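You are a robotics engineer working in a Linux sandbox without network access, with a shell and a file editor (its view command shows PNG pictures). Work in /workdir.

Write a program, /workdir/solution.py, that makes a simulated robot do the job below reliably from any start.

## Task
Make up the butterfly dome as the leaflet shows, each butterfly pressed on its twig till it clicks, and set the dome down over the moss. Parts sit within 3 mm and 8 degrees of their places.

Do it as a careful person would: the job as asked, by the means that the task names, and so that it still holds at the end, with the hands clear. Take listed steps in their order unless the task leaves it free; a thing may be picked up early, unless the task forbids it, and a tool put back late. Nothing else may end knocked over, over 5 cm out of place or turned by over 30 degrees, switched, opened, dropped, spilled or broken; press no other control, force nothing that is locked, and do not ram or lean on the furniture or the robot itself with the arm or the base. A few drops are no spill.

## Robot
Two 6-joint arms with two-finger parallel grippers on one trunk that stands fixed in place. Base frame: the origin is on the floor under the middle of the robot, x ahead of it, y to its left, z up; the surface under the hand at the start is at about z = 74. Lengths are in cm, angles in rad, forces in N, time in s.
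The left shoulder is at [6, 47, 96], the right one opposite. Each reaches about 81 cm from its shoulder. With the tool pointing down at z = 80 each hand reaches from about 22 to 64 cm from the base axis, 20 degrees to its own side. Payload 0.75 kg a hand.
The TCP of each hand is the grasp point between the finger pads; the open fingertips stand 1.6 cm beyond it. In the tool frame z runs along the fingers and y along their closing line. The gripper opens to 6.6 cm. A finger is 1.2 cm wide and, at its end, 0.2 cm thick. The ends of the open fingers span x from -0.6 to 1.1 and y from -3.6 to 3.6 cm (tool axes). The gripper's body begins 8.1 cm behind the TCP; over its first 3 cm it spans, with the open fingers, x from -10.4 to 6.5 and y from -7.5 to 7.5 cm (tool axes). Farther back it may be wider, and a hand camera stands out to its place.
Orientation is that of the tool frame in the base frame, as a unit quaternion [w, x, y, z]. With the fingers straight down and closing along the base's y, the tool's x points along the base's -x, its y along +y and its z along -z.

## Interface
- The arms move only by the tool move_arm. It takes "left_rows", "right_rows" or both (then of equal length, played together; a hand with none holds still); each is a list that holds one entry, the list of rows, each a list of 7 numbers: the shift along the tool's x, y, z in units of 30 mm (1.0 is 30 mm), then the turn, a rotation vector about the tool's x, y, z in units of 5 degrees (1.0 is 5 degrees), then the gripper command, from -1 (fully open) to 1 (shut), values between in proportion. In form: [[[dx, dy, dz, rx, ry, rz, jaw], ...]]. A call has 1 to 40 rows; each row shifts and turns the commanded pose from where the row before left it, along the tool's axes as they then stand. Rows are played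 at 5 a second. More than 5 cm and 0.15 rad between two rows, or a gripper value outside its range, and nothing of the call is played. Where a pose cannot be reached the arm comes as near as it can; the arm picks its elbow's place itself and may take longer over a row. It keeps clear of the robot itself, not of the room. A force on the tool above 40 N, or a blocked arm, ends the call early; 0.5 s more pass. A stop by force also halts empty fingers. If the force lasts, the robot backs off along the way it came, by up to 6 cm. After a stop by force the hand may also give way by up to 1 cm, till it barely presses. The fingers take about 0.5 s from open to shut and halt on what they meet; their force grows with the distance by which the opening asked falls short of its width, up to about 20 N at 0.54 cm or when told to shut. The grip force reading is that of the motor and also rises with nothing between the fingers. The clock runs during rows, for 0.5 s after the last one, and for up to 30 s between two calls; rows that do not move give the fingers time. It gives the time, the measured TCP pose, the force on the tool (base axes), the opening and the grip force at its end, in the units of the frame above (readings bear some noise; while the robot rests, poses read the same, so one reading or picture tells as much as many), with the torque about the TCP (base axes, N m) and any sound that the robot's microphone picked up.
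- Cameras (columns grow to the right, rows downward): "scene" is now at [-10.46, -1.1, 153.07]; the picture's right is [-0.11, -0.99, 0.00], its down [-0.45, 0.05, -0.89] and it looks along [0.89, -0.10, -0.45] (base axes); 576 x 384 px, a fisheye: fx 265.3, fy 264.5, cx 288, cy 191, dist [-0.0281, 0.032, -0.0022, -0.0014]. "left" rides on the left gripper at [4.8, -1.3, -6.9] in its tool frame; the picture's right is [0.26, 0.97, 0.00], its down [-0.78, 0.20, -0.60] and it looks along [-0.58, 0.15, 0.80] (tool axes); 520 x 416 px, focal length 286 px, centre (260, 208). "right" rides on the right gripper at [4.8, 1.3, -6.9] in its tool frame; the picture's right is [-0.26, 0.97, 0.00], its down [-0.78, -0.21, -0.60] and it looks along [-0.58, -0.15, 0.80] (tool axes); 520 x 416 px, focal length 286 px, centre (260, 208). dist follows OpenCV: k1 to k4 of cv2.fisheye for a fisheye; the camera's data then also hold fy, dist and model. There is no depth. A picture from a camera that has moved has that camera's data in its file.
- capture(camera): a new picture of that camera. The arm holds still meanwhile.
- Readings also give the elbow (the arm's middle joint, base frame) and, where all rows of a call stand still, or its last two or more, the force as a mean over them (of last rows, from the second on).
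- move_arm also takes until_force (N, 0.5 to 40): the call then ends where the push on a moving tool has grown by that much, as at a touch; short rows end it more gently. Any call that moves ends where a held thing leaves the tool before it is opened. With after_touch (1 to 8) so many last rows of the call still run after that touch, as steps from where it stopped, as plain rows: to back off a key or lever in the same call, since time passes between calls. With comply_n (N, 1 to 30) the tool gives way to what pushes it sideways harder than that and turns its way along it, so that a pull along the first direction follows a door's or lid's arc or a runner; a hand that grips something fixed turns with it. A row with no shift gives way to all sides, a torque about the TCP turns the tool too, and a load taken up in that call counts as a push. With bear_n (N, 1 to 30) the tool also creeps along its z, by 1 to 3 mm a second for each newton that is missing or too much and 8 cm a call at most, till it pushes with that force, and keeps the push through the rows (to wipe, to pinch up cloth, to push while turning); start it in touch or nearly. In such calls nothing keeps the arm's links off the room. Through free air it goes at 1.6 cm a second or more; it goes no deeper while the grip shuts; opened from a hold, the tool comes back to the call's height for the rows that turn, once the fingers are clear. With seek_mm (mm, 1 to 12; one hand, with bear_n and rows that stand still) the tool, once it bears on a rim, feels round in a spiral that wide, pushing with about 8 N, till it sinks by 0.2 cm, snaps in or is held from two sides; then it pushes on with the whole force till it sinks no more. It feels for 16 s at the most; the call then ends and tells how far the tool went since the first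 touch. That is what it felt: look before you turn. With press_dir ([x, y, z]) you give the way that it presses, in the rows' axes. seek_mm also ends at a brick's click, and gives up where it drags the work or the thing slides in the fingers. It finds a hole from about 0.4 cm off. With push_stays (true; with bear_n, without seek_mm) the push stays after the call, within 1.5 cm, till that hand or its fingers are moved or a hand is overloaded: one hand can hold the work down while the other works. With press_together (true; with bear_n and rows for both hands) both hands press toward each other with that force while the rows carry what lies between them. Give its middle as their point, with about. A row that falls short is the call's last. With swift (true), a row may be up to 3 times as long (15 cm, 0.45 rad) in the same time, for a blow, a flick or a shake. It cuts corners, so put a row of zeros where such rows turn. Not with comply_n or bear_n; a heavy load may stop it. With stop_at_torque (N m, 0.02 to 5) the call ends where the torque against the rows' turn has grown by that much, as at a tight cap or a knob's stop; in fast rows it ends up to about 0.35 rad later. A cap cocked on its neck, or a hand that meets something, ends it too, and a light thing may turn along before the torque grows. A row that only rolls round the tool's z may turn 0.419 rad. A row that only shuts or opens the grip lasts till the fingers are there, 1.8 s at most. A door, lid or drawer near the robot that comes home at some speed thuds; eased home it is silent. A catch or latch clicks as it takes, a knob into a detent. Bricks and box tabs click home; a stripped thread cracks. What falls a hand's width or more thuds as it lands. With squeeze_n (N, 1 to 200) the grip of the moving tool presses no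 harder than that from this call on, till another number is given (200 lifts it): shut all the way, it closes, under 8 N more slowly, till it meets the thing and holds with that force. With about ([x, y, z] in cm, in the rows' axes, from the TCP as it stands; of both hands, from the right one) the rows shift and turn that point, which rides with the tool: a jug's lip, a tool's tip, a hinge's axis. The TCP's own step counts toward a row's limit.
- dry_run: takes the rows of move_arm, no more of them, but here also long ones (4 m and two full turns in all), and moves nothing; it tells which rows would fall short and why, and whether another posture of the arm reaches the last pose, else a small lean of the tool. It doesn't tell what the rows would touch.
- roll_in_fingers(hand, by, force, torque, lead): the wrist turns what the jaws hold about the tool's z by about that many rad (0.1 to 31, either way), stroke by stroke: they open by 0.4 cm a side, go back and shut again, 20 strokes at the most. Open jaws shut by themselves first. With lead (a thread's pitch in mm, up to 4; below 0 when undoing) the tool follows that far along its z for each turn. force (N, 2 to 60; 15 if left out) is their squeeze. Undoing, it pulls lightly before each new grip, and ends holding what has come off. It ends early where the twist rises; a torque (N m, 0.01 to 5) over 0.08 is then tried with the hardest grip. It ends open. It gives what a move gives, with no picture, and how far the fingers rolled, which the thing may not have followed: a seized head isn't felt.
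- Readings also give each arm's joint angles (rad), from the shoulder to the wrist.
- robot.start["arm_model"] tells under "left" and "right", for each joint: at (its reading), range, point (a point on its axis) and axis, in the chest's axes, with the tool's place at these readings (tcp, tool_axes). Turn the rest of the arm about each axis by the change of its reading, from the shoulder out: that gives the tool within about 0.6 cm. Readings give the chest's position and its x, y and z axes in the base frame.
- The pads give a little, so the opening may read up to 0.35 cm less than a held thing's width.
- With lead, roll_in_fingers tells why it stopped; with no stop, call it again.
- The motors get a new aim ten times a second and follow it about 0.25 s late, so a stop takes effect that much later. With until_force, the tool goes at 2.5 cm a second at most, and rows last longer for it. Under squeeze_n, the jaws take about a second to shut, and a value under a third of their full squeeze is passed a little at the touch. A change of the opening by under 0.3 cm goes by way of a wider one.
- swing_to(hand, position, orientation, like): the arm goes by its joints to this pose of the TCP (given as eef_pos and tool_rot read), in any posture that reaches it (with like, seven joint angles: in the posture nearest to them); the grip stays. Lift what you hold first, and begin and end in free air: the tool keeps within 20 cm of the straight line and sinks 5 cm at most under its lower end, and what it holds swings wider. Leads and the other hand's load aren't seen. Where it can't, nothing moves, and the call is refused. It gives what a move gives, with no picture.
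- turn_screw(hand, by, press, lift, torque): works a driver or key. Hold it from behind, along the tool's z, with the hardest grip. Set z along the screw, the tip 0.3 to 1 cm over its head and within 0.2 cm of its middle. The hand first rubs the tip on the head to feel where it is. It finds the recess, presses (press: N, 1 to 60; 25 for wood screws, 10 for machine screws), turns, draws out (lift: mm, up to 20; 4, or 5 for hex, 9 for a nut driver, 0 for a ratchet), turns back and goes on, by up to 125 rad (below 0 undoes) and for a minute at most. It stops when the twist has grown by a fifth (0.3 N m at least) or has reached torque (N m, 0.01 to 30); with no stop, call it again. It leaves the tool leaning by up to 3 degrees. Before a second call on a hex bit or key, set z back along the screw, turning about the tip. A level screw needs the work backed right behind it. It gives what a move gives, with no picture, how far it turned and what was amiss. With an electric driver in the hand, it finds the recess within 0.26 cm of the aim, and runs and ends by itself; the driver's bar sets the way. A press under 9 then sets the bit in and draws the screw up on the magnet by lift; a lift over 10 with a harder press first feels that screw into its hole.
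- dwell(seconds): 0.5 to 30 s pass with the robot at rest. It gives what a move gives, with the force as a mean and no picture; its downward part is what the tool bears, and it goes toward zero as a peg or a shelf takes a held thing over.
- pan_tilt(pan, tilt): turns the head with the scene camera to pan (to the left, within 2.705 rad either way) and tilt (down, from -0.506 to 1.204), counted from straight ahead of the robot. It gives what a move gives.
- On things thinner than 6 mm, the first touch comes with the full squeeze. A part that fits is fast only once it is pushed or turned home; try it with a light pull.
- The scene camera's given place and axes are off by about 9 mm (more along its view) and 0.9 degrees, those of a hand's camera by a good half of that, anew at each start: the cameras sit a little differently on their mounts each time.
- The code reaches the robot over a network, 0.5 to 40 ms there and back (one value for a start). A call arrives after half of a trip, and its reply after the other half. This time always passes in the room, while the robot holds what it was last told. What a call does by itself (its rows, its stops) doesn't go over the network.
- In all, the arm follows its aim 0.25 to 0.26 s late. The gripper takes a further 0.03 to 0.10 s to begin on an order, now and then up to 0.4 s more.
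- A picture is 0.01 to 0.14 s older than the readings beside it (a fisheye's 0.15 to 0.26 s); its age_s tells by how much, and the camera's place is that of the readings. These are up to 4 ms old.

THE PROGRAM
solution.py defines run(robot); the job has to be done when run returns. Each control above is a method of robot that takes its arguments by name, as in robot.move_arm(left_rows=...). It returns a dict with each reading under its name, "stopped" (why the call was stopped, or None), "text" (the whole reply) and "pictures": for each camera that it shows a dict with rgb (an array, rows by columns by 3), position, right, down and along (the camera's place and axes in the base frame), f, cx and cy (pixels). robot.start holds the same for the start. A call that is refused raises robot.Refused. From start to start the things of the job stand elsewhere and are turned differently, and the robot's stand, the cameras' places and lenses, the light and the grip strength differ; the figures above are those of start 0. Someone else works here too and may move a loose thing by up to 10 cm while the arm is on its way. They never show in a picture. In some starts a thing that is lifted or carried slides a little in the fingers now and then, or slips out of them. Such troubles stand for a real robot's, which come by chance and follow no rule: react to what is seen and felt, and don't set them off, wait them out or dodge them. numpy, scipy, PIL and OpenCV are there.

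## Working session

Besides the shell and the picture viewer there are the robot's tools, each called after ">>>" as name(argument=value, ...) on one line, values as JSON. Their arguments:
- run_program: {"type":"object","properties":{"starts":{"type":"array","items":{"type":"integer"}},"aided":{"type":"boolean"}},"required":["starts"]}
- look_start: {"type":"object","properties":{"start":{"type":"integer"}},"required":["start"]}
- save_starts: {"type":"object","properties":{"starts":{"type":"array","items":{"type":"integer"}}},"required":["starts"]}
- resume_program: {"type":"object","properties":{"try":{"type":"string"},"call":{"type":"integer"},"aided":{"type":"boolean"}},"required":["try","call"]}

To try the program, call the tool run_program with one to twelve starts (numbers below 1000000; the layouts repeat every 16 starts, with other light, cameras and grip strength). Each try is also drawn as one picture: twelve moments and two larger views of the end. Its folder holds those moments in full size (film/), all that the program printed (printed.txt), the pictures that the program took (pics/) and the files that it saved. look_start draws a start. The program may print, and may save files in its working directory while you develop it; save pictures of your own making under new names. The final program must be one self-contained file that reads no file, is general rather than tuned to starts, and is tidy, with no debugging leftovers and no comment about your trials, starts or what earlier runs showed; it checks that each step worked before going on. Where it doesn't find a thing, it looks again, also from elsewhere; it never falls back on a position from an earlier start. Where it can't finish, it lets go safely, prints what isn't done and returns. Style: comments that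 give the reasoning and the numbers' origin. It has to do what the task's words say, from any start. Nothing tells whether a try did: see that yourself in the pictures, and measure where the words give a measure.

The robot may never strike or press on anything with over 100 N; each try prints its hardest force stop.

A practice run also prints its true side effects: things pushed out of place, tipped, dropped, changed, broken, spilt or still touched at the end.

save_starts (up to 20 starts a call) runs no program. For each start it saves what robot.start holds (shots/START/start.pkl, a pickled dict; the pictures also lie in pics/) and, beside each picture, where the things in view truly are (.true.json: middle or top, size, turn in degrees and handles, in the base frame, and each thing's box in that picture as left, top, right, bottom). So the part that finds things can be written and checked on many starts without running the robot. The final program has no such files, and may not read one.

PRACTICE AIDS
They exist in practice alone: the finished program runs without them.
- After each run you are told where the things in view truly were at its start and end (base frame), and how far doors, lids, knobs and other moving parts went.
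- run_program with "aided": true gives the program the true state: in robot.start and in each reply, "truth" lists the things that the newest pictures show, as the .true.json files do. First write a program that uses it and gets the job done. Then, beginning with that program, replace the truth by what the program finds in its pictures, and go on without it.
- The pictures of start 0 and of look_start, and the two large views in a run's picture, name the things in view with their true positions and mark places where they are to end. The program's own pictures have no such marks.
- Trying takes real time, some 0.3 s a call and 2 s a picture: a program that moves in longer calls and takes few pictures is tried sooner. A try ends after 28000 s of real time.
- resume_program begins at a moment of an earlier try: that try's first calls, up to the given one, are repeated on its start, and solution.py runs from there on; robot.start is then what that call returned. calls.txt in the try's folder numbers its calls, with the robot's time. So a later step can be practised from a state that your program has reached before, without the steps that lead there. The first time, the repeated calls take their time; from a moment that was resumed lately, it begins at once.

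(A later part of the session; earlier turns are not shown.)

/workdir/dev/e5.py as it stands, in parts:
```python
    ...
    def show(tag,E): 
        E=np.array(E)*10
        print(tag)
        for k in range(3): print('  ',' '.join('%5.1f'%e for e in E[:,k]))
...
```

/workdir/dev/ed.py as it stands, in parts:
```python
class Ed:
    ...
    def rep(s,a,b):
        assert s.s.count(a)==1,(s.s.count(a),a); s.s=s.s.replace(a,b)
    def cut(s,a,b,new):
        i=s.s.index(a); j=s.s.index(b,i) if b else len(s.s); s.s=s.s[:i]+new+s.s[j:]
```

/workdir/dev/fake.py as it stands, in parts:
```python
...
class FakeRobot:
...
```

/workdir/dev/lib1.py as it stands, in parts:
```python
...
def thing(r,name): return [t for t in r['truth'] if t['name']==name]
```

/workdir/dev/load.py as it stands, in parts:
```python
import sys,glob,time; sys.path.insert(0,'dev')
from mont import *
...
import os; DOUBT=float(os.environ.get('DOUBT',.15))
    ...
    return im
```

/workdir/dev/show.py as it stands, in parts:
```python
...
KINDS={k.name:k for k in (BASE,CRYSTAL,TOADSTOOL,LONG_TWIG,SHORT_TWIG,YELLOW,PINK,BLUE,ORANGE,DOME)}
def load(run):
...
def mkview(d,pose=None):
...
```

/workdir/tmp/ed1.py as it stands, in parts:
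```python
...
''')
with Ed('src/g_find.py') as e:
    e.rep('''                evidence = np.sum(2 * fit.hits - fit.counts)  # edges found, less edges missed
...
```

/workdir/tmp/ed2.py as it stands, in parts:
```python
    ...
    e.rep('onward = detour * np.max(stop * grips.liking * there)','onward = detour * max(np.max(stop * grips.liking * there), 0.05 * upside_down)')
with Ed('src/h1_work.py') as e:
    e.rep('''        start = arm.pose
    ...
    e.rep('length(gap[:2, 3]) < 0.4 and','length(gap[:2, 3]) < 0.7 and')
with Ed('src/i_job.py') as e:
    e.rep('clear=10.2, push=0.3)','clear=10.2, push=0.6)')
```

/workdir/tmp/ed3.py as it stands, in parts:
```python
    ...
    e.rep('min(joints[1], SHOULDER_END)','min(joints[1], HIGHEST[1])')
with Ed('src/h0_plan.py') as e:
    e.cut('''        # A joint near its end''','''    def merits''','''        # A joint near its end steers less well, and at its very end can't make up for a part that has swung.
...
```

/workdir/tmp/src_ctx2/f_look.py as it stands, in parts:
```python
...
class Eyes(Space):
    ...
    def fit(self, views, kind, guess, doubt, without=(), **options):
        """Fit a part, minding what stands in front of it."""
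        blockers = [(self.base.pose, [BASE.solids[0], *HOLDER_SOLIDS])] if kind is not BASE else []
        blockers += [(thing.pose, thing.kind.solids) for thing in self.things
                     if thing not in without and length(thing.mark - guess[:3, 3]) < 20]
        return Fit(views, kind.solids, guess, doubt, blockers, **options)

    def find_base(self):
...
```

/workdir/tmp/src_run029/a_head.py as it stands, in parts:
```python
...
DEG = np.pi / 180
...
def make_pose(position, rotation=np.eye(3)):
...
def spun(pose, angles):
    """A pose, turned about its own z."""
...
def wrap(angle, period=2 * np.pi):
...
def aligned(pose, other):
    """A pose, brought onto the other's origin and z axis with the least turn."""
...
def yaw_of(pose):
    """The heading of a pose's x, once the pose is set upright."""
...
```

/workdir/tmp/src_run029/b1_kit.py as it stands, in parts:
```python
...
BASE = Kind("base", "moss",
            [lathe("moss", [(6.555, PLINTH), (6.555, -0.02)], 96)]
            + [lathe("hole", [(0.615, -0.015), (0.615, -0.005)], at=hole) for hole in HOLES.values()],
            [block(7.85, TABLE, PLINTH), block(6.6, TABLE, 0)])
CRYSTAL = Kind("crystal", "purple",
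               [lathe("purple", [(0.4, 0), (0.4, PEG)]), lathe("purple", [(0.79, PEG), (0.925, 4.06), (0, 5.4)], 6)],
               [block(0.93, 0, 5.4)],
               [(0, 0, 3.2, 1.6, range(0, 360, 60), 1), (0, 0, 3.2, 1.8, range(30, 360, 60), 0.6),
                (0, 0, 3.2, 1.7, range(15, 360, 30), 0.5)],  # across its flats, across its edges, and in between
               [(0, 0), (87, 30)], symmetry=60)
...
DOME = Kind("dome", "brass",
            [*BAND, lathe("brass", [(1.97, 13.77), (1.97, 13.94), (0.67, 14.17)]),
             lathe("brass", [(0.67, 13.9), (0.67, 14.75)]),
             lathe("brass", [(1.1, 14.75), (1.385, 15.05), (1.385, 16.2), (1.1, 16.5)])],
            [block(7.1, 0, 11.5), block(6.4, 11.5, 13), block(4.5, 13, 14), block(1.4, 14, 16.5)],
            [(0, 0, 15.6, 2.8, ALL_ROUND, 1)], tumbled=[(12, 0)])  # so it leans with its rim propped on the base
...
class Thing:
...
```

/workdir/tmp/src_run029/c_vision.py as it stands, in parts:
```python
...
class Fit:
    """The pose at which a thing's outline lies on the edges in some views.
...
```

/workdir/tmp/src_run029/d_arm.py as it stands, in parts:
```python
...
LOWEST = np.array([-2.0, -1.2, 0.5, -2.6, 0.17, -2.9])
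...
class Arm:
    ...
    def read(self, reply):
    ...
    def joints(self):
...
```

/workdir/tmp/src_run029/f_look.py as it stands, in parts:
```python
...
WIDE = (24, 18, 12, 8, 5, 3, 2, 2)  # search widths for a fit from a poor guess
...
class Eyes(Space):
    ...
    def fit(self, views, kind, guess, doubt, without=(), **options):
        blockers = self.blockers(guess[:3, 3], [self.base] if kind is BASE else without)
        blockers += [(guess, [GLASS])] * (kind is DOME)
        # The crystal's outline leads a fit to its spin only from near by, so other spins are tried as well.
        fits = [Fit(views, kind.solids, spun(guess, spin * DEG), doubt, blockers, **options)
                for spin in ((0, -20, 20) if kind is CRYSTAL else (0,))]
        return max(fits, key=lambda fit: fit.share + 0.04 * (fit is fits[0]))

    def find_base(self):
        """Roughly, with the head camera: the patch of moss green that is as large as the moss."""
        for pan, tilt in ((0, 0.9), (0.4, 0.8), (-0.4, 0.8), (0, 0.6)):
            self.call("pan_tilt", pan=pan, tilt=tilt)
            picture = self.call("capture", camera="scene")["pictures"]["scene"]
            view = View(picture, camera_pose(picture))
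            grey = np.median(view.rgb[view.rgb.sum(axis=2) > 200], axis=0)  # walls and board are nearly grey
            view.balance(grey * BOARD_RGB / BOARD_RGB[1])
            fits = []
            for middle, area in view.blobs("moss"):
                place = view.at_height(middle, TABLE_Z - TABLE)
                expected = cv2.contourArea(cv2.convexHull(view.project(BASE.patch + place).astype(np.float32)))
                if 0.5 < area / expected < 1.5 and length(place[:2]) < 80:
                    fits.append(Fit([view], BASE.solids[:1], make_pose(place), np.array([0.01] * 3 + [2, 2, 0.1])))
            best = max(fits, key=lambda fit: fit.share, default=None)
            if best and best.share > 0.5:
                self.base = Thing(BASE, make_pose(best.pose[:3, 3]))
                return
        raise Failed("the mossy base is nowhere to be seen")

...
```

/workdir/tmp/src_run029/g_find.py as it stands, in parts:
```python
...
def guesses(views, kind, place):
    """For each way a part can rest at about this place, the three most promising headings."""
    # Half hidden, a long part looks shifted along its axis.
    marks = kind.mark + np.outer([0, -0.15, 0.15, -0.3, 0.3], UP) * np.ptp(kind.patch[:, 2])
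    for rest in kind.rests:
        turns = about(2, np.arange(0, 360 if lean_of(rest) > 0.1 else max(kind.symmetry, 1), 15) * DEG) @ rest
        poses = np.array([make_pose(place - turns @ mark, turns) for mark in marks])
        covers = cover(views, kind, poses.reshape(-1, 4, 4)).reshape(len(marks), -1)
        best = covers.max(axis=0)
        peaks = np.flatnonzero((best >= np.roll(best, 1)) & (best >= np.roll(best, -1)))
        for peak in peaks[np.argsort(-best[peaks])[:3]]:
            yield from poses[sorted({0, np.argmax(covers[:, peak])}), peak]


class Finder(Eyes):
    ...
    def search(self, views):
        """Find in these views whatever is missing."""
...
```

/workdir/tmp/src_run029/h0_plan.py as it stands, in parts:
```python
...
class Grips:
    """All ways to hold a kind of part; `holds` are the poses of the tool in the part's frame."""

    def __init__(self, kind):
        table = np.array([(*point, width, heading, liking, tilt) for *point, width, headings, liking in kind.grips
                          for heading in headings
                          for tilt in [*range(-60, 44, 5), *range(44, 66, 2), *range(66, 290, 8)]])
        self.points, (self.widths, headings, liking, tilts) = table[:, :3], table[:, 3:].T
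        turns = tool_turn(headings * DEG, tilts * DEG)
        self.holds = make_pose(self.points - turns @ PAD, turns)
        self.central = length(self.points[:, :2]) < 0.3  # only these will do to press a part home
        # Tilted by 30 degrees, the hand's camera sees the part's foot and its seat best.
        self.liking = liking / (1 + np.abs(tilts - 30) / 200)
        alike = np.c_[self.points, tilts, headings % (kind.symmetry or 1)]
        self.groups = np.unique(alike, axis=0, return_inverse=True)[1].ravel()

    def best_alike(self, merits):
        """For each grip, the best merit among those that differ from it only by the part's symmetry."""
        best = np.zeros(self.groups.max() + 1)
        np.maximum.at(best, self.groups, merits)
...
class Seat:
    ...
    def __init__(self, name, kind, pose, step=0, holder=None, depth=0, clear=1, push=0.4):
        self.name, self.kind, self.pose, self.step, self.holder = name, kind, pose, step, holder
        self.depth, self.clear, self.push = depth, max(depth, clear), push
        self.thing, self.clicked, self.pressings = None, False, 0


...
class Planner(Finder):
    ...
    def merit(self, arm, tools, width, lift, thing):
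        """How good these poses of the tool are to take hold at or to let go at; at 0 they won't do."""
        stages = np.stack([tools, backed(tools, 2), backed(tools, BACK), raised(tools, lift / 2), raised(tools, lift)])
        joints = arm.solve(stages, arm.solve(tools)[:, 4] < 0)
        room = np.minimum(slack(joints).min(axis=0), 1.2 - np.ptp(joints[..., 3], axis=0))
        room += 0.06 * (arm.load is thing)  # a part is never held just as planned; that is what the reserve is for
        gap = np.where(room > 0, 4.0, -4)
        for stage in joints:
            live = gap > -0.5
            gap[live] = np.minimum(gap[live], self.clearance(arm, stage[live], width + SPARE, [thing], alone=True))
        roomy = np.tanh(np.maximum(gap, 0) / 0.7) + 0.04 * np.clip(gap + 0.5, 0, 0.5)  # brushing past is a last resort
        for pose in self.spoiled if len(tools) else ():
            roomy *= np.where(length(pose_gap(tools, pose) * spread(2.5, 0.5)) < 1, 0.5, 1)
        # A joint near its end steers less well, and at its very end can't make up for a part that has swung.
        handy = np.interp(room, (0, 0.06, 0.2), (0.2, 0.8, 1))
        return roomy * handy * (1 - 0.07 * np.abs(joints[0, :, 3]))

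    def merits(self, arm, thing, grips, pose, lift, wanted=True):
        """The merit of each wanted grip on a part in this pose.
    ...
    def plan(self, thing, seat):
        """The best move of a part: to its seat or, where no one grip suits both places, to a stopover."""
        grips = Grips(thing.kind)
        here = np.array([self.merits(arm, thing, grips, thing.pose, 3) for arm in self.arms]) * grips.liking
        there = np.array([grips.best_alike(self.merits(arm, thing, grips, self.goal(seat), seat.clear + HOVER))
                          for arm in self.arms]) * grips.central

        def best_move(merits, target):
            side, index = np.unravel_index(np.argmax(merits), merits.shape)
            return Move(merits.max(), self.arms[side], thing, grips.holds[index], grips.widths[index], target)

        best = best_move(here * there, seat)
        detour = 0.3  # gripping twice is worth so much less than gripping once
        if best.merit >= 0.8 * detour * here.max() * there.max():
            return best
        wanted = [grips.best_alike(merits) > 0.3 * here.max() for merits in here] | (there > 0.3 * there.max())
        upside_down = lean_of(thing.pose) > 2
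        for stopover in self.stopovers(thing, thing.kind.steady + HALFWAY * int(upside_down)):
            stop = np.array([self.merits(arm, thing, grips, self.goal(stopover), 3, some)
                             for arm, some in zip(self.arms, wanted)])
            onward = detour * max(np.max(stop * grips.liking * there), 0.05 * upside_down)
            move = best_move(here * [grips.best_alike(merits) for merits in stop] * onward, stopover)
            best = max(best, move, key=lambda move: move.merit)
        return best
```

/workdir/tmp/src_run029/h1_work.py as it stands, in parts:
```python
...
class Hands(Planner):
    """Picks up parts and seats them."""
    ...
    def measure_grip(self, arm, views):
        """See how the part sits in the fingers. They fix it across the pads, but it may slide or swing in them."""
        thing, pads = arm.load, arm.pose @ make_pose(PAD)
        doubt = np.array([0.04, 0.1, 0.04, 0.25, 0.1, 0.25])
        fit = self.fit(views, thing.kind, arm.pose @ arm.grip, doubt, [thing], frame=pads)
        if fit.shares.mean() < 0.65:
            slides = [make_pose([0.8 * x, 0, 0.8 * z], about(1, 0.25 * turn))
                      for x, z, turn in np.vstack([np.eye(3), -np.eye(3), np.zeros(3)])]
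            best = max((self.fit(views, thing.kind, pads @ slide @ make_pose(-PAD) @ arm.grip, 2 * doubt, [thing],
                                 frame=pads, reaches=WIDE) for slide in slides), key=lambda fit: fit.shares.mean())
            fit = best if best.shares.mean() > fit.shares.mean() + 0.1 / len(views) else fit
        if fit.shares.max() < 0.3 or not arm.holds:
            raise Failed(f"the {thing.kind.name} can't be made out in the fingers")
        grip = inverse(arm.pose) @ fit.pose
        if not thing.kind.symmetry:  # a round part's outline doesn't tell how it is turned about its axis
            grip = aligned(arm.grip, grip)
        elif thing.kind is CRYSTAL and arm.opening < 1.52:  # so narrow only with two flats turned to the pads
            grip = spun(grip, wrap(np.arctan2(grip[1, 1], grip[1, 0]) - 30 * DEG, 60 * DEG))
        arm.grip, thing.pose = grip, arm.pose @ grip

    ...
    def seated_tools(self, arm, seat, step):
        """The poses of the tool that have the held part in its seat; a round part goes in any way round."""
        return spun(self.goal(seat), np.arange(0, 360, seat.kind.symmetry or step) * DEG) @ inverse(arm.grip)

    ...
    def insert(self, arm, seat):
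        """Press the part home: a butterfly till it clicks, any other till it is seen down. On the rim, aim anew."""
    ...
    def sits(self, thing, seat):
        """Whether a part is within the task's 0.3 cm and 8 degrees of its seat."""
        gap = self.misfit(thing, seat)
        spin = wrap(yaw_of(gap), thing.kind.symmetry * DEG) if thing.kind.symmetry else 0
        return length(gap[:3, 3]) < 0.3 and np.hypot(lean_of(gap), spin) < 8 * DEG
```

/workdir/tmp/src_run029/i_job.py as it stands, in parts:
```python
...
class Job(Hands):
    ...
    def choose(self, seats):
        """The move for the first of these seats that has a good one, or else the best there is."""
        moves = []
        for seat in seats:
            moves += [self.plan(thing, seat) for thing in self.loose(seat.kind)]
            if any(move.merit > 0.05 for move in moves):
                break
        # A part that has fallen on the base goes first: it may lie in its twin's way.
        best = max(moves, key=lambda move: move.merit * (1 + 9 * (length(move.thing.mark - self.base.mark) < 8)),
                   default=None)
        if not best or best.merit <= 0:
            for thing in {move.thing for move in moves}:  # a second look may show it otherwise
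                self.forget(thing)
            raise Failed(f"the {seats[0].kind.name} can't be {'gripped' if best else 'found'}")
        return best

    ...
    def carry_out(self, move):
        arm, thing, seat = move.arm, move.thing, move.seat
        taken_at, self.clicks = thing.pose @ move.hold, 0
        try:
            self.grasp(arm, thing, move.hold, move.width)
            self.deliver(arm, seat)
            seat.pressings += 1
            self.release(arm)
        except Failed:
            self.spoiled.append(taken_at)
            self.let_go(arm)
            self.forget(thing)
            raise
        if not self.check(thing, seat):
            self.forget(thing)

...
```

```bash
cd /workdir && export OMP_NUM_THREADS=1 && cat dev/plans.py && python - <<'EOF'
import sys; sys.path.insert(0,'dev')
from ed import Ed
with Ed('src/f_look.py') as e:
    e.cut("        # The crystal's outline leads a fit","\n    def find_base","""        return Fit(views, kind.solids, guess, doubt, blockers, **options)
""")
with Ed('src/g_find.py') as e:
    e.rep("""        peaks = np.flatnonzero((best >= np.roll(best, 1)) & (best >= np.roll(best, -1)))
""","""        # An upright crystal has only four, and covers all of them alike.
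        peaks = np.flatnonzero((best >= np.roll(best, 1)) & (best >= np.roll(best, -1)) | (len(best) == 4))
""")
with Ed('src/h0_plan.py') as e:
    e.rep("""        alike = np.c_[self.points, tilts, headings % (kind.symmetry or 1)]
        self.groups = np.unique(alike, axis=0, return_inverse=True)[1].ravel()

    def best_alike(self, merits):
        \"\"\"For each grip, the best merit among those that differ from it only by the part's symmetry.\"\"\"
""","""        alike = np.c_[self.points, tilts, headings % (symmetry or 1)]
        self.groups = np.unique(alike, axis=0, return_inverse=True)[1].ravel()

    def best_alike(self, merits):
        \"\"\"For each grip, the best merit among those that differ from it only by the symmetry.\"\"\"
""")
    e.rep("""    def __init__(self, kind):
        table""","""    def __init__(self, kind, symmetry):
        table""")
    e.rep("Grips(thing.kind)","Grips(thing.kind, seat.symmetry)")
    e.rep("""        self.thing, self.clicked, self.pressings = None, False, 0
""","""        self.symmetry = kind.symmetry
        self.thing, self.clicked, self.pressings, self.mishaps = None, False, 0, 0
""")
    e.rep("""        # A joint near its end steers less well, and at its very end can't make up for a part that has swung.
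        handy = np.interp(room, (0, 0.06, 0.2), (0.2, 0.8, 1))
""","""        # A joint near its end steers less well, and at its very end can't make up for a part that has swung.
        # Nor can an elbow straighter than 0.85, which has less than 2.5 of reach left.
        handy = np.interp(room, (0, 0.06, 0.2), (0.2, 0.8, 1))
        handy *= np.interp(joints[..., 2].min(axis=0), (LOWEST[2], 0.85), (0.75, 1))
""")
with Ed('src/h1_work.py') as e:
    e.cut("        if not thing.kind.symmetry:  # a round part's","        arm.grip, thing.pose = grip","""        if thing.kind.symmetry < 360:  # only a butterfly's outline tells for sure how it is turned about its axis
            grip = aligned(arm.grip, grip)
        if thing.kind is CRYSTAL and arm.opening < 1.5:  # so narrow only with two flats turned to the pads
            grip = spun(grip, wrap(np.arctan2(grip[1, 1], grip[1, 0]) - 30 * DEG, 60 * DEG))
""")
    e.rep("np.arange(0, 360, seat.kind.symmetry or step)","np.arange(0, 360, seat.symmetry or step)")
    e.rep("""        spin = wrap(yaw_of(gap), thing.kind.symmetry * DEG) if thing.kind.symmetry else 0
""","""        spin = yaw_of(gap) if seat.symmetry == 360 else 0
""")
with Ed('src/i_job.py') as e:
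    e.rep("move.merit > 0.05 for","move.merit > 0.03 for")
    e.rep("""            self.spoiled.append(taken_at)
""","""            self.spoiled.append(taken_at)
            seat.mishaps += 1
            if seat.kind is CRYSTAL and seat.mishaps > 1:  # its peg is round: better any way round than left out
                seat.symmetry = 0
""")
EOF
```

```text
import sys; args=sys.argv[1:]; sys.argv=sys.argv[:1]
exec(open('dev/show.py').read()); from fake import *
sys.path.insert(0,'tmp'); from truth import truth
BX={0:(49.5,3.5),4:(49.5,3.5),5:(49.5,3.5),1:(54.5,-1.5),2:(49.5,-1.5),10:(49.5,-1.5),12:(49.5,-1.5),14:(49.5,-1.5),3:(49.5,-6.5),6:(44.5,3.5),9:(44.5,3.5),7:(44.5,-1.5),13:(44.5,-1.5),8:(39.5,-1.5),11:(49.5,-11.5),15:(59.5,-1.5)}
def world(n,cls=None):
    b=(cls or Hands)(FakeRobot(n)); b.base=Thing(BASE,make_pose([*BX[n],77.45]))
    add=lambda k,x,y,z:b.things.append(Thing(k,b.base.pose@make_pose([x,y,z])))
    for k,x in ((LONG_TWIG,-10.5),(SHORT_TWIG,-4.5),(LONG_TWIG,1.5),(SHORT_TWIG,7.5)): add(k,x,16,-2.25)
    for k,x,y in ((YELLOW,-11.9,-15),(ORANGE,-11.9,-23.5),(BLUE,-4.4,-15),(PINK,-4.4,-23.5)): add(k,x,y,-1.35)
    add(DOME,7.3,-20,-2.4)
    for t in truth(n):
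        if t['name'] in('toadstool','crystal point'):
            k=KINDS[t['name'].split()[0]]; R=about(2,(t['yaw']+90)*DEG)@about(1,t['tilt']*DEG)@about(2,30*DEG*(k is CRYSTAL and t['tilt']>0)); b.things.append(Thing(k,make_pose(t['centre']-R@(k.corners.min(0)+k.corners.max(0))/2,R)))
    return b
if __name__=='__main__':
  for n in map(int,args or range(16)):
    b=world(n); seats=leaflet(); out=[]
    for seat in seats:
        t0=time.time(); c=[b.plan(t,seat) for t in b.things if t.kind is seat.kind and t not in [s.thing for s in seats]]
        if not c: out.append('?'); continue
        m=max(c,key=lambda x:x.merit); thing=m.thing
        d=lambda m:'%.2f %s%.0f'%(m.merit,m.arm.side[0],np.degrees(np.arctan2(-m.hold[2,0],-m.hold[2,2])))+(lambda r:'' if r>.08 else '!%.0f'%(100*r))(slack(m.arm.solve(m.thing.pose@m.hold)))
        out.append(seat.kind.name[:2]+' '+d(m))
        if m.seat is not seat:
            thing.pose=b.goal(m.seat); out[-1]+=' VIA %s lean %.0f %s (%.0fs)'%(m.seat.pose[:2,3].round(),np.degrees(lean_of(thing.pose)),d(b.plan(thing,seat)),time.time()-t0)
        thing.pose=b.goal(seat); seat.thing=thing
    print(n,' | '.join(out),flush=True)
```

```bash
cd /workdir && export OMP_NUM_THREADS=1 && python - <<'EOF'
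import sys; sys.path.insert(0,'dev')
from ed import Ed
with Ed('src/h0_plan.py') as e:
    e.rep("""            stop = np.array([self.merits(""","""            stopover.symmetry = seat.symmetry
            stop = np.array([self.merits(""")
with Ed('src/i_job.py') as e:
    e.rep("seat.mishaps > 1","seat.mishaps > 2")
EOF
(python dev/plans.py 0 1 2 3 7 8 > tmp/o1.txt 2>&1 & python dev/plans.py 11 12 13 15 > tmp/o2.txt 2>&1; wait); cat tmp/o1.txt tmp/o2.txt; echo; SRC=tmp/src_run029 python dev/plans.py 1 3 11 15
```

```text
0 cr 0.85 l25 | to 0.81 l25 | to 0.81 l30 | lo 1.04 l30 | sh 0.81 l30 | lo 1.07 l25 | sh 0.89 l30 | ye 0.90 l35 | pi 0.80 r25 | bl 0.65 l40!6 | or 0.86 r46 | do 0.92 r44
1 cr 0.65 l52 | to 0.78 l35 | to 0.76 l35 | lo 0.85 r46 | sh 0.71 l40 | lo 1.04 l35 | sh 0.89 l30 | ye 0.61 r44 | pi 0.87 r25 | bl 0.24 r48 | or 0.84 r46 | do 0.93 r44
2 cr 0.89 r30 | to 0.81 l30 | to 0.73 l35 | lo 1.00 r40 | sh 0.80 l30 | lo 1.08 l30 | sh 0.89 l30 | ye 0.81 r20 | pi 0.68 r20 | bl 0.54 r46 | or 0.78 r40 | do 1.00 r35
3 cr 0.90 r30 | to 0.79 l35 | to 0.44 r-55 | lo 1.10 r30 | sh 0.82 r35 | lo 1.02 l35 | sh 0.89 l30 | ye 0.91 r15 | pi 0.79 r20 | bl 0.88 r20 | or 0.85 r10 | do 1.03 r30
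7 cr 0.00 r114 VIA [-12.  -9.] lean 87 0.37 r48 (5s) | to 0.80 r30 | to 0.78 l30 | lo 1.05 r30 | sh 0.81 l30 | lo 1.07 l25 | sh 0.89 l30 | ye 0.90 r15 | pi 0.79 r20 | bl 0.84 r20 | or 0.86 r10 | do 1.04 r30
8 ? | to 0.82 l25 | to 0.79 l30 | lo 1.10 r30 | sh 0.82 r35 | lo 1.07 l30 | sh 0.87 l25 | ye 0.88 r15 | pi 0.78 r20 | bl 0.84 r20 | or 0.84 r10 | do 1.03 r30
11 cr 0.88 r30 | to 0.69 r35 | to 0.17 l56 | lo 1.09 r30 | sh 0.87 r25 | lo 1.02 r35 | sh 0.86 l35 | ye 0.90 r30 | pi 0.78 r20 | bl 0.88 r20 | or 0.86 r10 | do 1.04 r30
12 cr 0.76 r40 | to 0.82 l30 | to 0.13 l52!1 | lo 1.00 r40 | sh 0.80 l30 | lo 1.08 l30 | sh 0.89 l30 | ye 0.81 r20 | pi 0.68 r20 | bl 0.54 r46 | or 0.78 r40 | do 1.00 r35
13 cr 0.74 l25 | to 0.24 r-40 | to 0.15 l90 VIA [-14.   9.] lean 75 0.71 r66 (9s) | lo 1.05 r30 | sh 0.81 l30 | lo 1.07 l25 | sh 0.89 l30 | ye 0.90 r15 | pi 0.79 r20 | bl 0.84 r20 | or 0.86 r10 | do 1.04 r30
15 cr 0.09 l30 VIA [-13.   7.] lean 0 0.33 r52 (3s) | to 0.74 r40 | to 0.73 l52 | lo 0.64 r74 | sh 0.54 l48 | lo 0.90 l46 | sh 0.85 l40 | ye 0.49 r48 | pi 0.86 r30 | bl 0.22 r25 VIA [-13.  -7.] lean 0 0.78 l48 (2s) | or 0.83 r48 | do 0.79 r54

1 cr 0.65 l52 | to 0.78 l35 | to 0.76 l35 | lo 0.87 r46 | sh 0.72 l40 | lo 1.06 l30 | sh 0.89 l30 | ye 0.61 r44 | pi 0.87 r25 | bl 0.24 r48 | or 0.84 r46 | do 0.94 r44
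3 cr 0.90 r30 | to 0.79 l35 | to 0.44 r-55 | lo 1.10 r30 | sh 0.82 r35 | lo 1.07 l30 | sh 0.89 l30 | ye 0.91 r15 | pi 0.79 r20 | bl 0.94 r20 | or 0.87 r10 | do 1.03 r30
11 cr 0.88 r30 | to 0.69 r35 | to 0.17 l56 | lo 1.09 r30 | sh 0.87 r25 | lo 1.02 r35 | sh 0.87 l35 | ye 0.90 r30 | pi 0.78 r20 | bl 0.88 r20 | or 0.86 r10 | do 1.04 r30
15 cr 0.10 l30 VIA [-13.   7.] lean 0 0.35 r52 (3s) | to 0.74 r40 | to 0.73 l52 | lo 0.64 r74 | sh 0.57 l48 | lo 0.91 l46 | sh 0.85 l40 | ye 0.49 r48 | pi 0.94 r25 | bl 0.23 r25 VIA [-13.  -7.] lean 0 0.81 l44 (2s) | or 0.83 r48 | do 0.86 r50
```

```bash
cd /workdir && export OMP_NUM_THREADS=1 && cat > tmp/cs.py <<'EOF'
import sys; RUNS=sys.argv[1:]; sys.argv=sys.argv[:1]
exec(open('dev/show.py').read()); from fake import *
YAW={0:-105,1:151,2:-48,3:-92,4:-52,5:-29,6:179,8:147,12:-71,13:-146,14:161,15:178,11:49}; out=[]
for name in RUNS:
    lay=int(name.split('start')[1])%16
    if lay not in YAW: continue
    V,F=load(name)[:2]; b=Hands(FakeRobot(0)); b.base=Thing(BASE,F[0]['base']); b.things=[Thing(KINDS[n],p) for n,p in F[0]['others'] if n!='crystal']+[Thing(DOME,F[0]['pose'])]
    b.search([mkview(V[i]) for i in range(16)]); t=b.things[-1]
    if t.kind is not CRYSTAL: out.append(name[9:]+':-'); continue
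    g=[f for f in F if f['kind']=='crystal'][0]; n,p=g['views'][0]
    f=b.fit([mkview(V[n],p)],CRYSTAL,t.pose,g['doubt'],[t],frame=make_pose(t.mark),reaches=WIDE)
    out.append('%s:%d/%d'%(name[9:],*(wrap(np.degrees(yaw_of(P))-YAW[lay]-90,60) for P in (t.pose,f.pose))))
print(' '.join(out))
EOF
python tmp/cs.py $(cd runs; ls -d 024_* 025_* 029_*)
```

```text
65:0/4 66:0/-1 67:-1/0 68:-3/-1 70:-1/0 72:0/4 75:-13/-2 76:0/3 77:0/-1 78:1/-1 79:0/0 1603:-3/-3 3211:-1/2 4013:0/-1 4815:-4/-4 5608:2/0 6412:3/3 7206:0/0 8800:-1/-2 9605:4/1 112:2/0 129:-2/10 146:1/0 163:-3/-1 180:-3/-4 197:2/1 235:-1/-2 253:0/-1 271:2/1 286:8/3 300:2/3
```

```bash
cd /workdir && cat src/*.py dev/debug.py > solution.py && python -c "import ast;ast.parse(open('solution.py').read())" && cp -r src tmp/src_run030
```

```text
(no output)
```

>>> run_program(starts=[271,300,319,335,343,365,380,395,401,425,442,454])

```text
start 271: the program ran to its end; ended at 1536 s after 904 calls; force stops 0; side effects: none; picture: runs/030_start271/film.png
truly, at the start (base frame, cm): toadstool middle [44.6, 17.1, 77.2], turned 12.0 degrees; toadstool middle [44.6, -3.8, 77.2], turned -128.0 degrees; crystal point middle [61.9, 19.3, 77.8], turned 178.0 degrees; long twig middle [49.0, 14.5, 79.9], turned -90.0 degrees; long twig middle [61.0, 14.5, 79.9], turned -90.0 degrees; short twig middle [67.0, 14.5, 78.2], turned -90.0 degrees; short twig middle [55.0, 14.5, 78.2], turned -90.0 degrees; clear dome middle [66.8, -21.5, 83.3], turned -90.0 degrees; blue butterfly middle [55.1, -16.5, 77.0], turned -90.0 degrees; orange butterfly middle [47.6, -25.0, 77.0], turned -90.0 degrees; yellow butterfly middle [47.6, -16.5, 77.0], turned -90.0 degrees; pink butterfly middle [55.1, -25.0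, 77.0], turned -90.0 degrees; mossy base middle [59.5, -1.5, 76.3], turned -90.0 degrees; butterfly dome project board middle [58.5, -1.5, 75.3], turned -90.0 degrees
truly, at the end (base frame, cm): toadstool middle [54.9, -1.7, 78.3], turned 37.0 degrees; toadstool middle [59.3, -1.6, 78.3], turned -59.0 degrees; crystal point middle [64.6, -1.7, 78.9], turned -134.0 degrees; long twig middle [62.1, -4.8, 80.9], turned -106.0 degrees; long twig middle [62.0, 1.4, 80.9], turned -151.0 degrees; short twig middle [57.4, 1.7, 79.2], turned -104.0 degrees; short twig middle [57.4, -5.1, 79.2], turned -166.0 degrees; clear dome middle [59.7, -1.8, 84.9], turned -33.0 degrees; blue butterfly middle [62.1, 1.4, 85.8], turned -89.0 degrees; orange butterfly middle [62.1, -4.8, 85.8], turned -92.0 degrees; yellow butterfly middle [57.5, 1.7, 82.4], turned -92.0 degrees; pink butterfly middle [57.4, -5.1, 82.4], turned -91.0 degrees

start 300: the program ran to its end; ended at 1201 s after 664 calls; force stops 0; side effects: none; picture: runs/030_start300/film.png
truly, at the start (base frame, cm): toadstool middle [36.5, 22.3, 77.2], turned -17.0 degrees; toadstool middle [63.8, -0.3, 77.2], turned -42.0 degrees; crystal point middle [45.9, 9.0, 77.8], turned -71.0 degrees; long twig middle [39.0, 14.5, 79.9], turned -90.0 degrees; long twig middle [51.0, 14.5, 79.9], turned -90.0 degrees; short twig middle [57.0, 14.5, 78.2], turned -90.0 degrees; short twig middle [45.0, 14.5, 78.2], turned -90.0 degrees; clear dome middle [59.4, -26.4, 83.3], turned 95.0 degrees; blue butterfly middle [45.1, -16.5, 77.0], turned -90.0 degrees; orange butterfly middle [37.6, -25.0, 77.0], turned -90.0 degrees; yellow butterfly middle [37.6, -16.5, 77.0], turned -90.0 degrees;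 pink butterfly middle [45.1, -25.0, 77.0], turned -90.0 degrees; mossy base middle [49.5, -1.5, 76.3], turned -90.0 degrees; butterfly dome project board middle [48.5, -1.5, 75.3], turned -90.0 degrees
truly, at the end (base frame, cm): toadstool middle [44.9, -1.4, 78.3], turned 19.0 degrees; long twig middle [52.1, -4.5, 80.9], turned -112.0 degrees; long twig middle [52.1, 1.7, 80.9], turned -97.0 degrees; short twig middle [47.4, 1.9, 79.2], turned -107.0 degrees; short twig middle [47.5, -4.8, 79.2], turned 154.0 degrees; clear dome middle [49.7, -1.5, 84.9], turned 121.0 degrees; blue butterfly middle [52.1, 1.7, 85.8], turned -90.0 degrees; orange butterfly middle [52.2, -4.5, 85.8], turned -90.0 degrees; yellow butterfly middle [47.5, 1.9, 82.4], turned -90.0 degrees; pink butterfly middle [47.5, -4.8, 82.4], turned -90.0 degrees

start 319: the program ran to its end; ended at 1360 s after 751 calls; force stops 0; side effects: none; picture: runs/030_start319/film.png
truly, at the start (base frame, cm): toadstool middle [44.6, 17.1, 77.2], turned 12.0 degrees; toadstool middle [44.6, -3.8, 77.2], turned -128.0 degrees; crystal point middle [61.9, 19.3, 77.8], turned 178.0 degrees; long twig middle [49.0, 14.5, 79.9], turned -90.0 degrees; long twig middle [61.0, 14.5, 79.9], turned -90.0 degrees; short twig middle [67.0, 14.5, 78.2], turned -90.0 degrees; clear dome middle [66.8, -21.5, 83.3], turned -90.0 degrees; blue butterfly middle [55.1, -16.5, 77.0], turned -90.0 degrees; orange butterfly middle [47.6, -25.0, 77.0], turned -90.0 degrees; yellow butterfly middle [47.6, -16.5, 77.0], turned -90.0 degrees; pink butterfly middle [55.1, -25.0, 77.0], turned -90.0 degrees; mossy base middle [59.5, -1.5, 76.3], turned -90.0 degrees; butterfly dome project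 board middle [58.5, -1.5, 75.3], turned -90.0 degrees
truly, at the end (base frame, cm): toadstool middle [55.0, -1.5, 78.3], turned 38.0 degrees; toadstool middle [59.4, -1.4, 78.3], turned -68.0 degrees; crystal point middle [64.6, -1.4, 78.9], turned -147.0 degrees; long twig middle [62.2, -4.5, 80.9], turned -108.0 degrees; long twig middle [62.1, 1.7, 80.9], turned -150.0 degrees; short twig middle [57.5, 2.0, 79.2], turned -112.0 degrees; short twig middle [57.6, -4.9, 79.2], turned -162.0 degrees; clear dome middle [59.8, -1.5, 84.9], turned -20.0 degrees; blue butterfly middle [62.1, 1.7, 85.8], turned -89.0 degrees; orange butterfly middle [62.2, -4.5, 85.8], turned -89.0 degrees; yellow butterfly middle [57.6, 2.0, 82.4], turned -91.0 degrees; pink butterfly middle [57.7, -4.9, 82.4], turned -90.0 degrees

start 335: the program ran to its end; ended at 1329 s after 713 calls; force stops 0; side effects: none; picture: runs/030_start335/film.png
truly, at the start (base frame, cm): toadstool middle [44.6, 17.1, 77.2], turned 12.0 degrees; toadstool middle [44.6, -3.8, 77.2], turned -128.0 degrees; crystal point middle [61.9, 19.3, 77.8], turned 178.0 degrees; long twig middle [49.0, 14.5, 79.9], turned -90.0 degrees; long twig middle [61.0, 14.5, 79.9], turned -90.0 degrees; short twig middle [67.0, 14.5, 78.2], turned -90.0 degrees; short twig middle [55.0, 14.5, 78.2], turned -90.0 degrees; clear dome middle [66.8, -21.5, 83.3], turned -90.0 degrees; blue butterfly middle [55.1, -16.5, 77.0], turned -90.0 degrees; orange butterfly middle [47.6, -25.0, 77.0], turned -90.0 degrees; yellow butterfly middle [47.6, -16.5, 77.0], turned -90.0 degrees; pink butterfly middle [55.1, -25.0, 77.0], turned -90.0 degrees; mossy base middle [59.5, -1.5, 76.3], turned -90.0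 degrees; butterfly dome project board middle [58.5, -1.5, 75.3], turned -90.0 degrees
truly, at the end (base frame, cm): toadstool middle [55.0, -1.3, 78.3], turned 40.0 degrees; toadstool middle [59.5, -1.3, 78.3], turned -64.0 degrees; crystal point middle [64.7, -1.3, 78.9], turned -146.0 degrees; long twig middle [62.2, -4.4, 80.9], turned -93.0 degrees; long twig middle [62.1, 1.7, 80.9], turned -123.0 degrees; short twig middle [57.6, 2.0, 79.2], turned -102.0 degrees; short twig middle [57.6, -4.7, 79.2], turned -166.0 degrees; clear dome middle [59.7, -1.2, 84.9], turned -7.0 degrees; blue butterfly middle [62.2, 1.7, 85.8], turned -92.0 degrees; orange butterfly middle [62.2, -4.4, 85.8], turned -94.0 degrees; yellow butterfly middle [57.6, 2.0, 82.4], turned -91.0 degrees; pink butterfly middle [57.6, -4.7, 82.4], turned -90.0 degrees

start 343: the program ran to its end; ended at 1208 s after 657 calls; force stops 0; side effects: none; picture: runs/030_start343/film.png
truly, at the start (base frame, cm): toadstool middle [28.1, 14.1, 77.2], turned -157.0 degrees; toadstool middle [60.3, 11.0, 76.1], turned -72.0 degrees; crystal point middle [25.6, 11.6, 74.8], turned 37.0 degrees; long twig middle [34.0, 14.5, 79.9], turned -90.0 degrees; long twig middle [46.0, 14.5, 79.9], turned -90.0 degrees; short twig middle [52.0, 14.5, 78.2], turned -90.0 degrees; short twig middle [40.0, 14.5, 78.2], turned -90.0 degrees; clear dome middle [51.8, -21.5, 83.3], turned -90.0 degrees; blue butterfly middle [40.1, -16.5, 77.0], turned -90.0 degrees; orange butterfly middle [32.6, -25.0, 77.0], turned -90.0 degrees; yellow butterfly middle [32.6, -16.5, 77.0], turned -90.0 degrees; pink butterfly middle [40.1, -25.0, 77.0], turned -90.0 degrees; mossy base middle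 [44.5, -1.5, 76.3], turned -90.0 degrees; butterfly dome project board middle [43.5, -1.5, 75.3], turned -90.0 degrees
truly, at the end (base frame, cm): toadstool middle [44.4, -1.5, 78.3], turned -177.0 degrees; toadstool middle [39.9, -1.5, 78.3], turned -122.0 degrees; crystal point middle [49.5, -1.5, 78.9], turned -147.0 degrees; long twig middle [47.0, -4.6, 80.9], turned -105.0 degrees; long twig middle [47.0, 1.7, 80.9], turned -101.0 degrees; short twig middle [42.4, 1.9, 79.2], turned -110.0 degrees; short twig middle [42.5, -4.9, 79.2], turned 166.0 degrees; clear dome middle [44.5, -1.5, 84.9], turned -65.0 degrees; blue butterfly middle [47.1, 1.7, 85.8], turned -89.0 degrees; orange butterfly middle [47.1, -4.6, 85.8], turned -90.0 degrees; yellow butterfly middle [42.4, 1.9, 82.4], turned -89.0 degrees; pink butterfly middle [42.5, -4.9, 82.4], turned -89.0 degrees

start 365: the program ran to its end; ended at 1287 s after 730 calls; force stops 0; side effects: none; picture: runs/030_start365/film.png
truly, at the start (base frame, cm): toadstool middle [44.2, 33.8, 75.3], turned 175.0 degrees; toadstool middle [57.5, -7.8, 77.2], turned -95.0 degrees; crystal point middle [55.4, 16.5, 77.8], turned -146.0 degrees; long twig middle [34.0, 14.5, 79.9], turned -90.0 degrees; long twig middle [46.0, 14.5, 79.9], turned -90.0 degrees; short twig middle [52.0, 14.5, 78.2], turned -90.0 degrees; short twig middle [40.0, 14.5, 78.2], turned -90.0 degrees; clear dome middle [54.4, -25.9, 83.3], turned -94.0 degrees; blue butterfly middle [40.1, -16.5, 77.0], turned -90.0 degrees; orange butterfly middle [32.6, -25.0, 77.0], turned -90.0 degrees; yellow butterfly middle [32.6, -16.5, 77.0], turned -90.0 degrees; pink butterfly middle [40.1, -25.0, 77.0],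 turned -90.0 degrees; mossy base middle [44.5, -1.5, 76.3], turned -90.0 degrees; butterfly dome project board middle [43.5, -1.5, 75.3], turned -90.0 degrees
truly, at the end (base frame, cm): toadstool middle [39.9, -1.3, 78.3], turned 67.0 degrees; toadstool middle [44.4, -1.3, 78.3], turned -45.0 degrees; crystal point middle [49.6, -1.4, 78.9], turned -87.0 degrees; long twig middle [47.1, -4.5, 80.9], turned -104.0 degrees; long twig middle [47.2, 1.7, 80.9], turned -105.0 degrees; short twig middle [42.5, 2.1, 79.2], turned -103.0 degrees; short twig middle [42.5, -4.8, 79.2], turned 167.0 degrees; clear dome middle [44.8, -1.3, 84.9], turned -66.0 degrees; blue butterfly middle [47.2, 1.7, 85.8], turned -91.0 degrees; orange butterfly middle [47.2, -4.5, 85.8], turned -90.0 degrees; yellow butterfly middle [42.6, 2.1, 82.4], turned -90.0 degrees; pink butterfly middle [42.5, -4.8, 82.4], turned -91.0 degrees

start 380: the program ran to its end; ended at 1217 s after 672 calls; force stops 0; side effects: none; picture: runs/030_start380/film.png
truly, at the start (base frame, cm): toadstool middle [36.5, 22.3, 77.2], turned -17.0 degrees; toadstool middle [63.8, -0.3, 77.2], turned -42.0 degrees; crystal point middle [45.9, 9.0, 77.8], turned -71.0 degrees; long twig middle [39.0, 14.5, 79.9], turned -90.0 degrees; long twig middle [51.0, 14.5, 79.9], turned -90.0 degrees; short twig middle [57.0, 14.5, 78.2], turned -90.0 degrees; short twig middle [45.0, 14.5, 78.2], turned -90.0 degrees; clear dome middle [59.4, -26.4, 83.3], turned 95.0 degrees; blue butterfly middle [45.1, -16.5, 77.0], turned -90.0 degrees; orange butterfly middle [37.6, -25.0, 77.0], turned -90.0 degrees; yellow butterfly middle [37.6, -16.5, 77.0], turned -90.0 degrees; pink butterfly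 middle [45.1, -25.0, 77.0], turned -90.0 degrees; mossy base middle [49.5, -1.5, 76.3], turned -90.0 degrees; butterfly dome project board middle [48.5, -1.5, 75.3], turned -90.0 degrees
truly, at the end (base frame, cm): toadstool middle [44.9, -1.5, 78.3], turned 12.0 degrees; crystal point middle [54.6, -1.4, 78.9], turned -89.0 degrees; long twig middle [52.2, -4.5, 80.9], turned -112.0 degrees; long twig middle [52.1, 1.6, 80.9], turned -101.0 degrees; short twig middle [47.5, 1.9, 79.2], turned -92.0 degrees; short twig middle [47.6, -4.8, 79.2], turned -175.0 degrees; clear dome middle [49.7, -1.3, 84.9], turned 115.0 degrees; blue butterfly middle [52.2, 1.6, 85.8], turned -90.0 degrees; orange butterfly middle [52.2, -4.5, 85.8], turned -90.0 degrees; yellow butterfly middle [47.6, 1.9, 82.4], turned -90.0 degrees; pink butterfly middle [47.6, -4.8, 82.4], turned -90.0 degrees

start 395: the program ran to its end; ended at 1188 s after 664 calls; force stops 0; side effects: none; picture: runs/030_start395/film.png
truly, at the start (base frame, cm): toadstool middle [61.3, 4.8, 77.2], turned 159.0 degrees; toadstool middle [60.2, -4.3, 77.2], turned 73.0 degrees; crystal point middle [29.5, -11.3, 76.7], turned 49.0 degrees; long twig middle [39.0, 4.5, 79.9], turned -90.0 degrees; long twig middle [51.0, 4.5, 79.9], turned -90.0 degrees; short twig middle [57.0, 4.5, 78.2], turned -90.0 degrees; short twig middle [45.0, 4.5, 78.2], turned -90.0 degrees; clear dome middle [56.8, -31.5, 83.3], turned -90.0 degrees; blue butterfly middle [45.1, -26.5, 77.0], turned -90.0 degrees; orange butterfly middle [37.6, -35.0, 77.0], turned -90.0 degrees; yellow butterfly middle [37.6, -26.5, 77.0], turned -90.0 degrees; pink butterfly middle [45.1, -35.0, 77.0], turned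 -90.0 degrees; mossy base middle [49.5, -11.5, 76.3], turned -90.0 degrees; butterfly dome project board middle [48.5, -11.5, 75.3], turned -90.0 degrees; butterfly dome leaflet middle [80.7, -17.4, 87.3], turned -100.0 degrees
truly, at the end (base frame, cm): toadstool middle [44.9, -11.5, 78.3], turned -159.0 degrees; toadstool middle [49.4, -11.6, 78.3], turned -3.0 degrees; crystal point middle [54.6, -11.5, 78.9], turned -91.0 degrees; long twig middle [52.1, -14.6, 80.9], turned -106.0 degrees; long twig middle [52.1, -8.5, 80.9], turned -170.0 degrees; short twig middle [47.5, -8.1, 79.2], turned -102.0 degrees; short twig middle [47.5, -14.9, 79.2], turned -105.0 degrees; clear dome middle [49.8, -11.6, 84.9], turned -66.0 degrees; blue butterfly middle [52.2, -8.5, 85.8], turned -90.0 degrees; orange butterfly middle [52.2, -14.6, 85.8], turned -90.0 degrees; yellow butterfly middle [47.6, -8.1, 82.4], turned -91.0 degrees; pink butterfly middle [47.6, -14.9, 82.4], turned -90.0 degrees

start 401: the program ran to its end; ended at 1327 s after 768 calls; force stops 0; side effects: none; picture: runs/030_start401/film.png
truly, at the start (base frame, cm): long twig middle [44.0, 14.5, 79.9], turned -90.0 degrees; long twig middle [56.0, 14.5, 79.9], turned -90.0 degrees; clear dome middle [61.8, -21.5, 83.3], turned -90.0 degrees; blue butterfly middle [50.1, -16.5, 77.0], turned -90.0 degrees; orange butterfly middle [42.6, -25.0, 77.0], turned -90.0 degrees; yellow butterfly middle [42.6, -16.5, 77.0], turned -90.0 degrees; pink butterfly middle [50.1, -25.0, 77.0], turned -90.0 degrees; mossy base middle [54.5, -1.5, 76.3], turned -90.0 degrees; butterfly dome project board middle [53.5, -1.5, 75.3], turned -90.0 degrees
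truly, at the end (base frame, cm): toadstool middle [49.8, -1.6, 78.3], turned 142.0 degrees; crystal point middle [59.5, -1.5, 78.9], turned 91.0 degrees; long twig middle [57.0, -4.5, 80.9], turned -117.0 degrees; long twig middle [57.0, 1.7, 80.9], turned -90.0 degrees; short twig middle [52.4, 1.9, 79.2], turned -104.0 degrees; short twig middle [52.5, -4.9, 79.2], turned 178.0 degrees; clear dome middle [54.7, -1.4, 84.9], turned -57.0 degrees; blue butterfly middle [57.1, 1.7, 85.8], turned -91.0 degrees; orange butterfly middle [57.1, -4.5, 85.8], turned -89.0 degrees; yellow butterfly middle [52.4, 1.9, 82.4], turned -91.0 degrees; pink butterfly middle [52.5, -4.9, 82.4], turned -90.0 degrees

start 425: the program ran to its end; ended at 1196 s after 644 calls; force stops 0; side effects: none; picture: runs/030_start425/film.png
truly, at the start (base frame, cm): toadstool middle [30.5, 32.5, 77.2], turned -141.0 degrees; toadstool middle [26.8, 24.0, 76.1], turned 44.0 degrees; crystal point middle [51.7, 33.0, 77.8], turned -55.0 degrees; long twig middle [34.0, 19.5, 79.9], turned -90.0 degrees; long twig middle [46.0, 19.5, 79.9], turned -90.0 degrees; short twig middle [52.0, 19.5, 78.2], turned -90.0 degrees; short twig middle [40.0, 19.5, 78.2], turned -90.0 degrees; clear dome middle [51.8, -16.5, 83.3], turned -90.0 degrees; blue butterfly middle [40.1, -11.5, 77.0], turned -90.0 degrees; orange butterfly middle [32.6, -20.0, 77.0], turned -90.0 degrees; yellow butterfly middle [32.6, -11.5, 77.0], turned -90.0 degrees; pink butterfly middle [40.1, -20.0, 77.0], turned -90.0 degrees; mossy base middle [44.5, 3.5, 76.3], turned -90.0 degrees; butterfly dome project board middle [43.5, 3.5, 75.3], turned -90.0 degrees; purple t-shirt middle [62.5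, 54.4, 77.5], its own corners (two of the hem, then the upper outer ends) [[66.8, 54.4, 74.5], [62.5, 56.0, 74.5], [57.6, 62.4, 74.5], [63.6, 43.8, 74.7]], the middle of its top edge [57.5, 51.9, 74.5], 20% lying open; shirt basket middle [62.0, 54.0, 76.5], turned -90.0 degrees
truly, at the end (base frame, cm): toadstool middle [44.3, 3.5, 78.3], turned -41.0 degrees; toadstool middle [39.7, 3.6, 78.3], turned 176.0 degrees; crystal point middle [49.5, 3.5, 78.9], turned 147.0 degrees; long twig middle [46.9, 0.4, 80.9], turned 139.0 degrees; long twig middle [47.0, 6.6, 80.9], turned 29.0 degrees; short twig middle [42.4, 6.9, 79.2], turned -106.0 degrees; short twig middle [42.3, 0.1, 79.2], turned -146.0 degrees; clear dome middle [44.6, 3.6, 84.9], turned -73.0 degrees; blue butterfly middle [47.0, 6.6, 85.8], turned -90.0 degrees; orange butterfly middle [47.0, 0.4, 85.8], turned -91.0 degrees; yellow butterfly middle [42.5, 6.9, 82.4], turned -90.0 degrees; pink butterfly middle [42.3, 0.1, 82.4], turned -91.0 degrees

start 442: the program ran to its end; ended at 1174 s after 660 calls; force stops 0; side effects: none; picture: runs/030_start442/film.png
truly, at the start (base frame, cm): toadstool middle [65.3, 21.1, 76.1], turned 63.0 degrees; toadstool middle [30.3, 1.9, 76.1], turned 48.0 degrees; crystal point middle [55.3, 10.8, 77.8], turned -51.0 degrees; long twig middle [39.0, 14.5, 79.9], turned -90.0 degrees; long twig middle [51.0, 14.5, 79.9], turned -90.0 degrees; short twig middle [57.0, 14.5, 78.2], turned -90.0 degrees; short twig middle [45.0, 14.5, 78.2], turned -90.0 degrees; clear dome middle [56.8, -21.5, 83.3], turned -90.0 degrees; blue butterfly middle [45.1, -16.5, 77.0], turned -90.0 degrees; orange butterfly middle [37.6, -25.0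, 77.0], turned -90.0 degrees; yellow butterfly middle [37.6, -16.5, 77.0], turned -90.0 degrees; pink butterfly middle [45.1, -25.0, 77.0], turned -90.0 degrees; mossy base middle [49.5, -1.5, 76.3], turned -90.0 degrees; butterfly dome project board middle [48.5, -1.5, 75.3], turned -90.0 degrees
truly, at the end (base frame, cm): toadstool middle [49.5, -1.4, 78.3], turned 33.0 degrees; toadstool middle [44.9, -1.3, 78.3], turned 35.0 degrees; crystal point middle [54.6, -1.5, 78.9], turned -151.0 degrees; long twig middle [52.1, -4.5, 80.9], turned -123.0 degrees; long twig middle [52.2, 1.6, 80.9], turned -102.0 degrees; short twig middle [47.6, 2.1, 79.2], turned -101.0 degrees; short twig middle [47.4, -4.8, 79.2], turned 173.0 degrees; clear dome middle [49.6, -1.3, 84.9], turned -67.0 degrees; blue butterfly middle [52.2, 1.6, 85.8], turned -93.0 degrees; orange butterfly middle [52.1, -4.5, 85.8], turned -93.0 degrees; yellow butterfly middle [47.7, 2.1, 82.4], turned -92.0 degrees; pink butterfly middle [47.5, -4.8, 82.4], turned -92.0 degrees

start 454: the program ran to its end; ended at 1148 s after 653 calls; force stops 0; side effects: none; picture: runs/030_start454/film.png
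truly, at the start (base frame, cm): toadstool middle [30.0, 16.2, 77.2], turned -171.0 degrees; toadstool middle [55.7, 11.0, 77.2], turned 102.0 degrees; crystal point middle [55.3, 26.1, 77.8], turned 179.0 degrees; long twig middle [34.0, 19.5, 79.9], turned -90.0 degrees; long twig middle [46.0, 19.5, 79.9], turned -90.0 degrees; short twig middle [52.0, 19.5, 78.2], turned -90.0 degrees; short twig middle [40.0, 19.5, 78.2], turned -90.0 degrees; clear dome middle [51.8, -16.5, 83.3], turned -90.0 degrees; blue butterfly middle [40.1, -11.5, 77.0], turned -90.0 degrees; orange butterfly middle [32.6, -20.0, 77.0], turned -90.0 degrees; yellow butterfly middle [32.6, -11.5, 77.0], turned -90.0 degrees; pink butterfly middle [40.1, -20.0, 77.0], turned -90.0 degrees; mossy base middle [44.5, 3.5, 76.3], turned -90.0 degrees; butterfly dome project board middle [43.5, 3.5, 75.3], turned -90.0 degrees; purple t-shirt middle [62.5, 54.4, 77.5], its own corners (two of the hem, then the upper outer ends) [[66.8, 54.4, 74.5], [62.5, 56.0, 74.5], [57.6, 62.4, 74.5], [63.6, 43.8, 74.7]], the middle of its top edge [57.5, 51.9, 74.5], 20% lying open; shirt basket middle [62.0, 54.0, 76.5], turned -90.0 degrees
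truly, at the end (base frame, cm): toadstool middle [39.7, 3.6, 78.3], turned 66.0 degrees; toadstool middle [44.3, 3.5, 78.3], turned 80.0 degrees; crystal point middle [49.4, 3.4, 78.9], turned 150.0 degrees; long twig middle [46.9, 0.4, 80.9], turned 136.0 degrees; long twig middle [46.9, 6.6, 80.9], turned -106.0 degrees; short twig middle [42.4, 6.9, 79.2], turned -104.0 degrees; short twig middle [42.3, 0.1, 79.2], turned -110.0 degrees; clear dome middle [44.4, 3.5, 84.9], turned -66.0 degrees; blue butterfly middle [47.0, 6.6, 85.8], turned -90.0 degrees; orange butterfly middle [47.0, 0.4, 85.8], turned -91.0 degrees; yellow butterfly middle [42.4, 6.9, 82.4], turned -91.0 degrees; pink butterfly middle [42.3, 0.1, 82.4], turned -92.0 degrees
```

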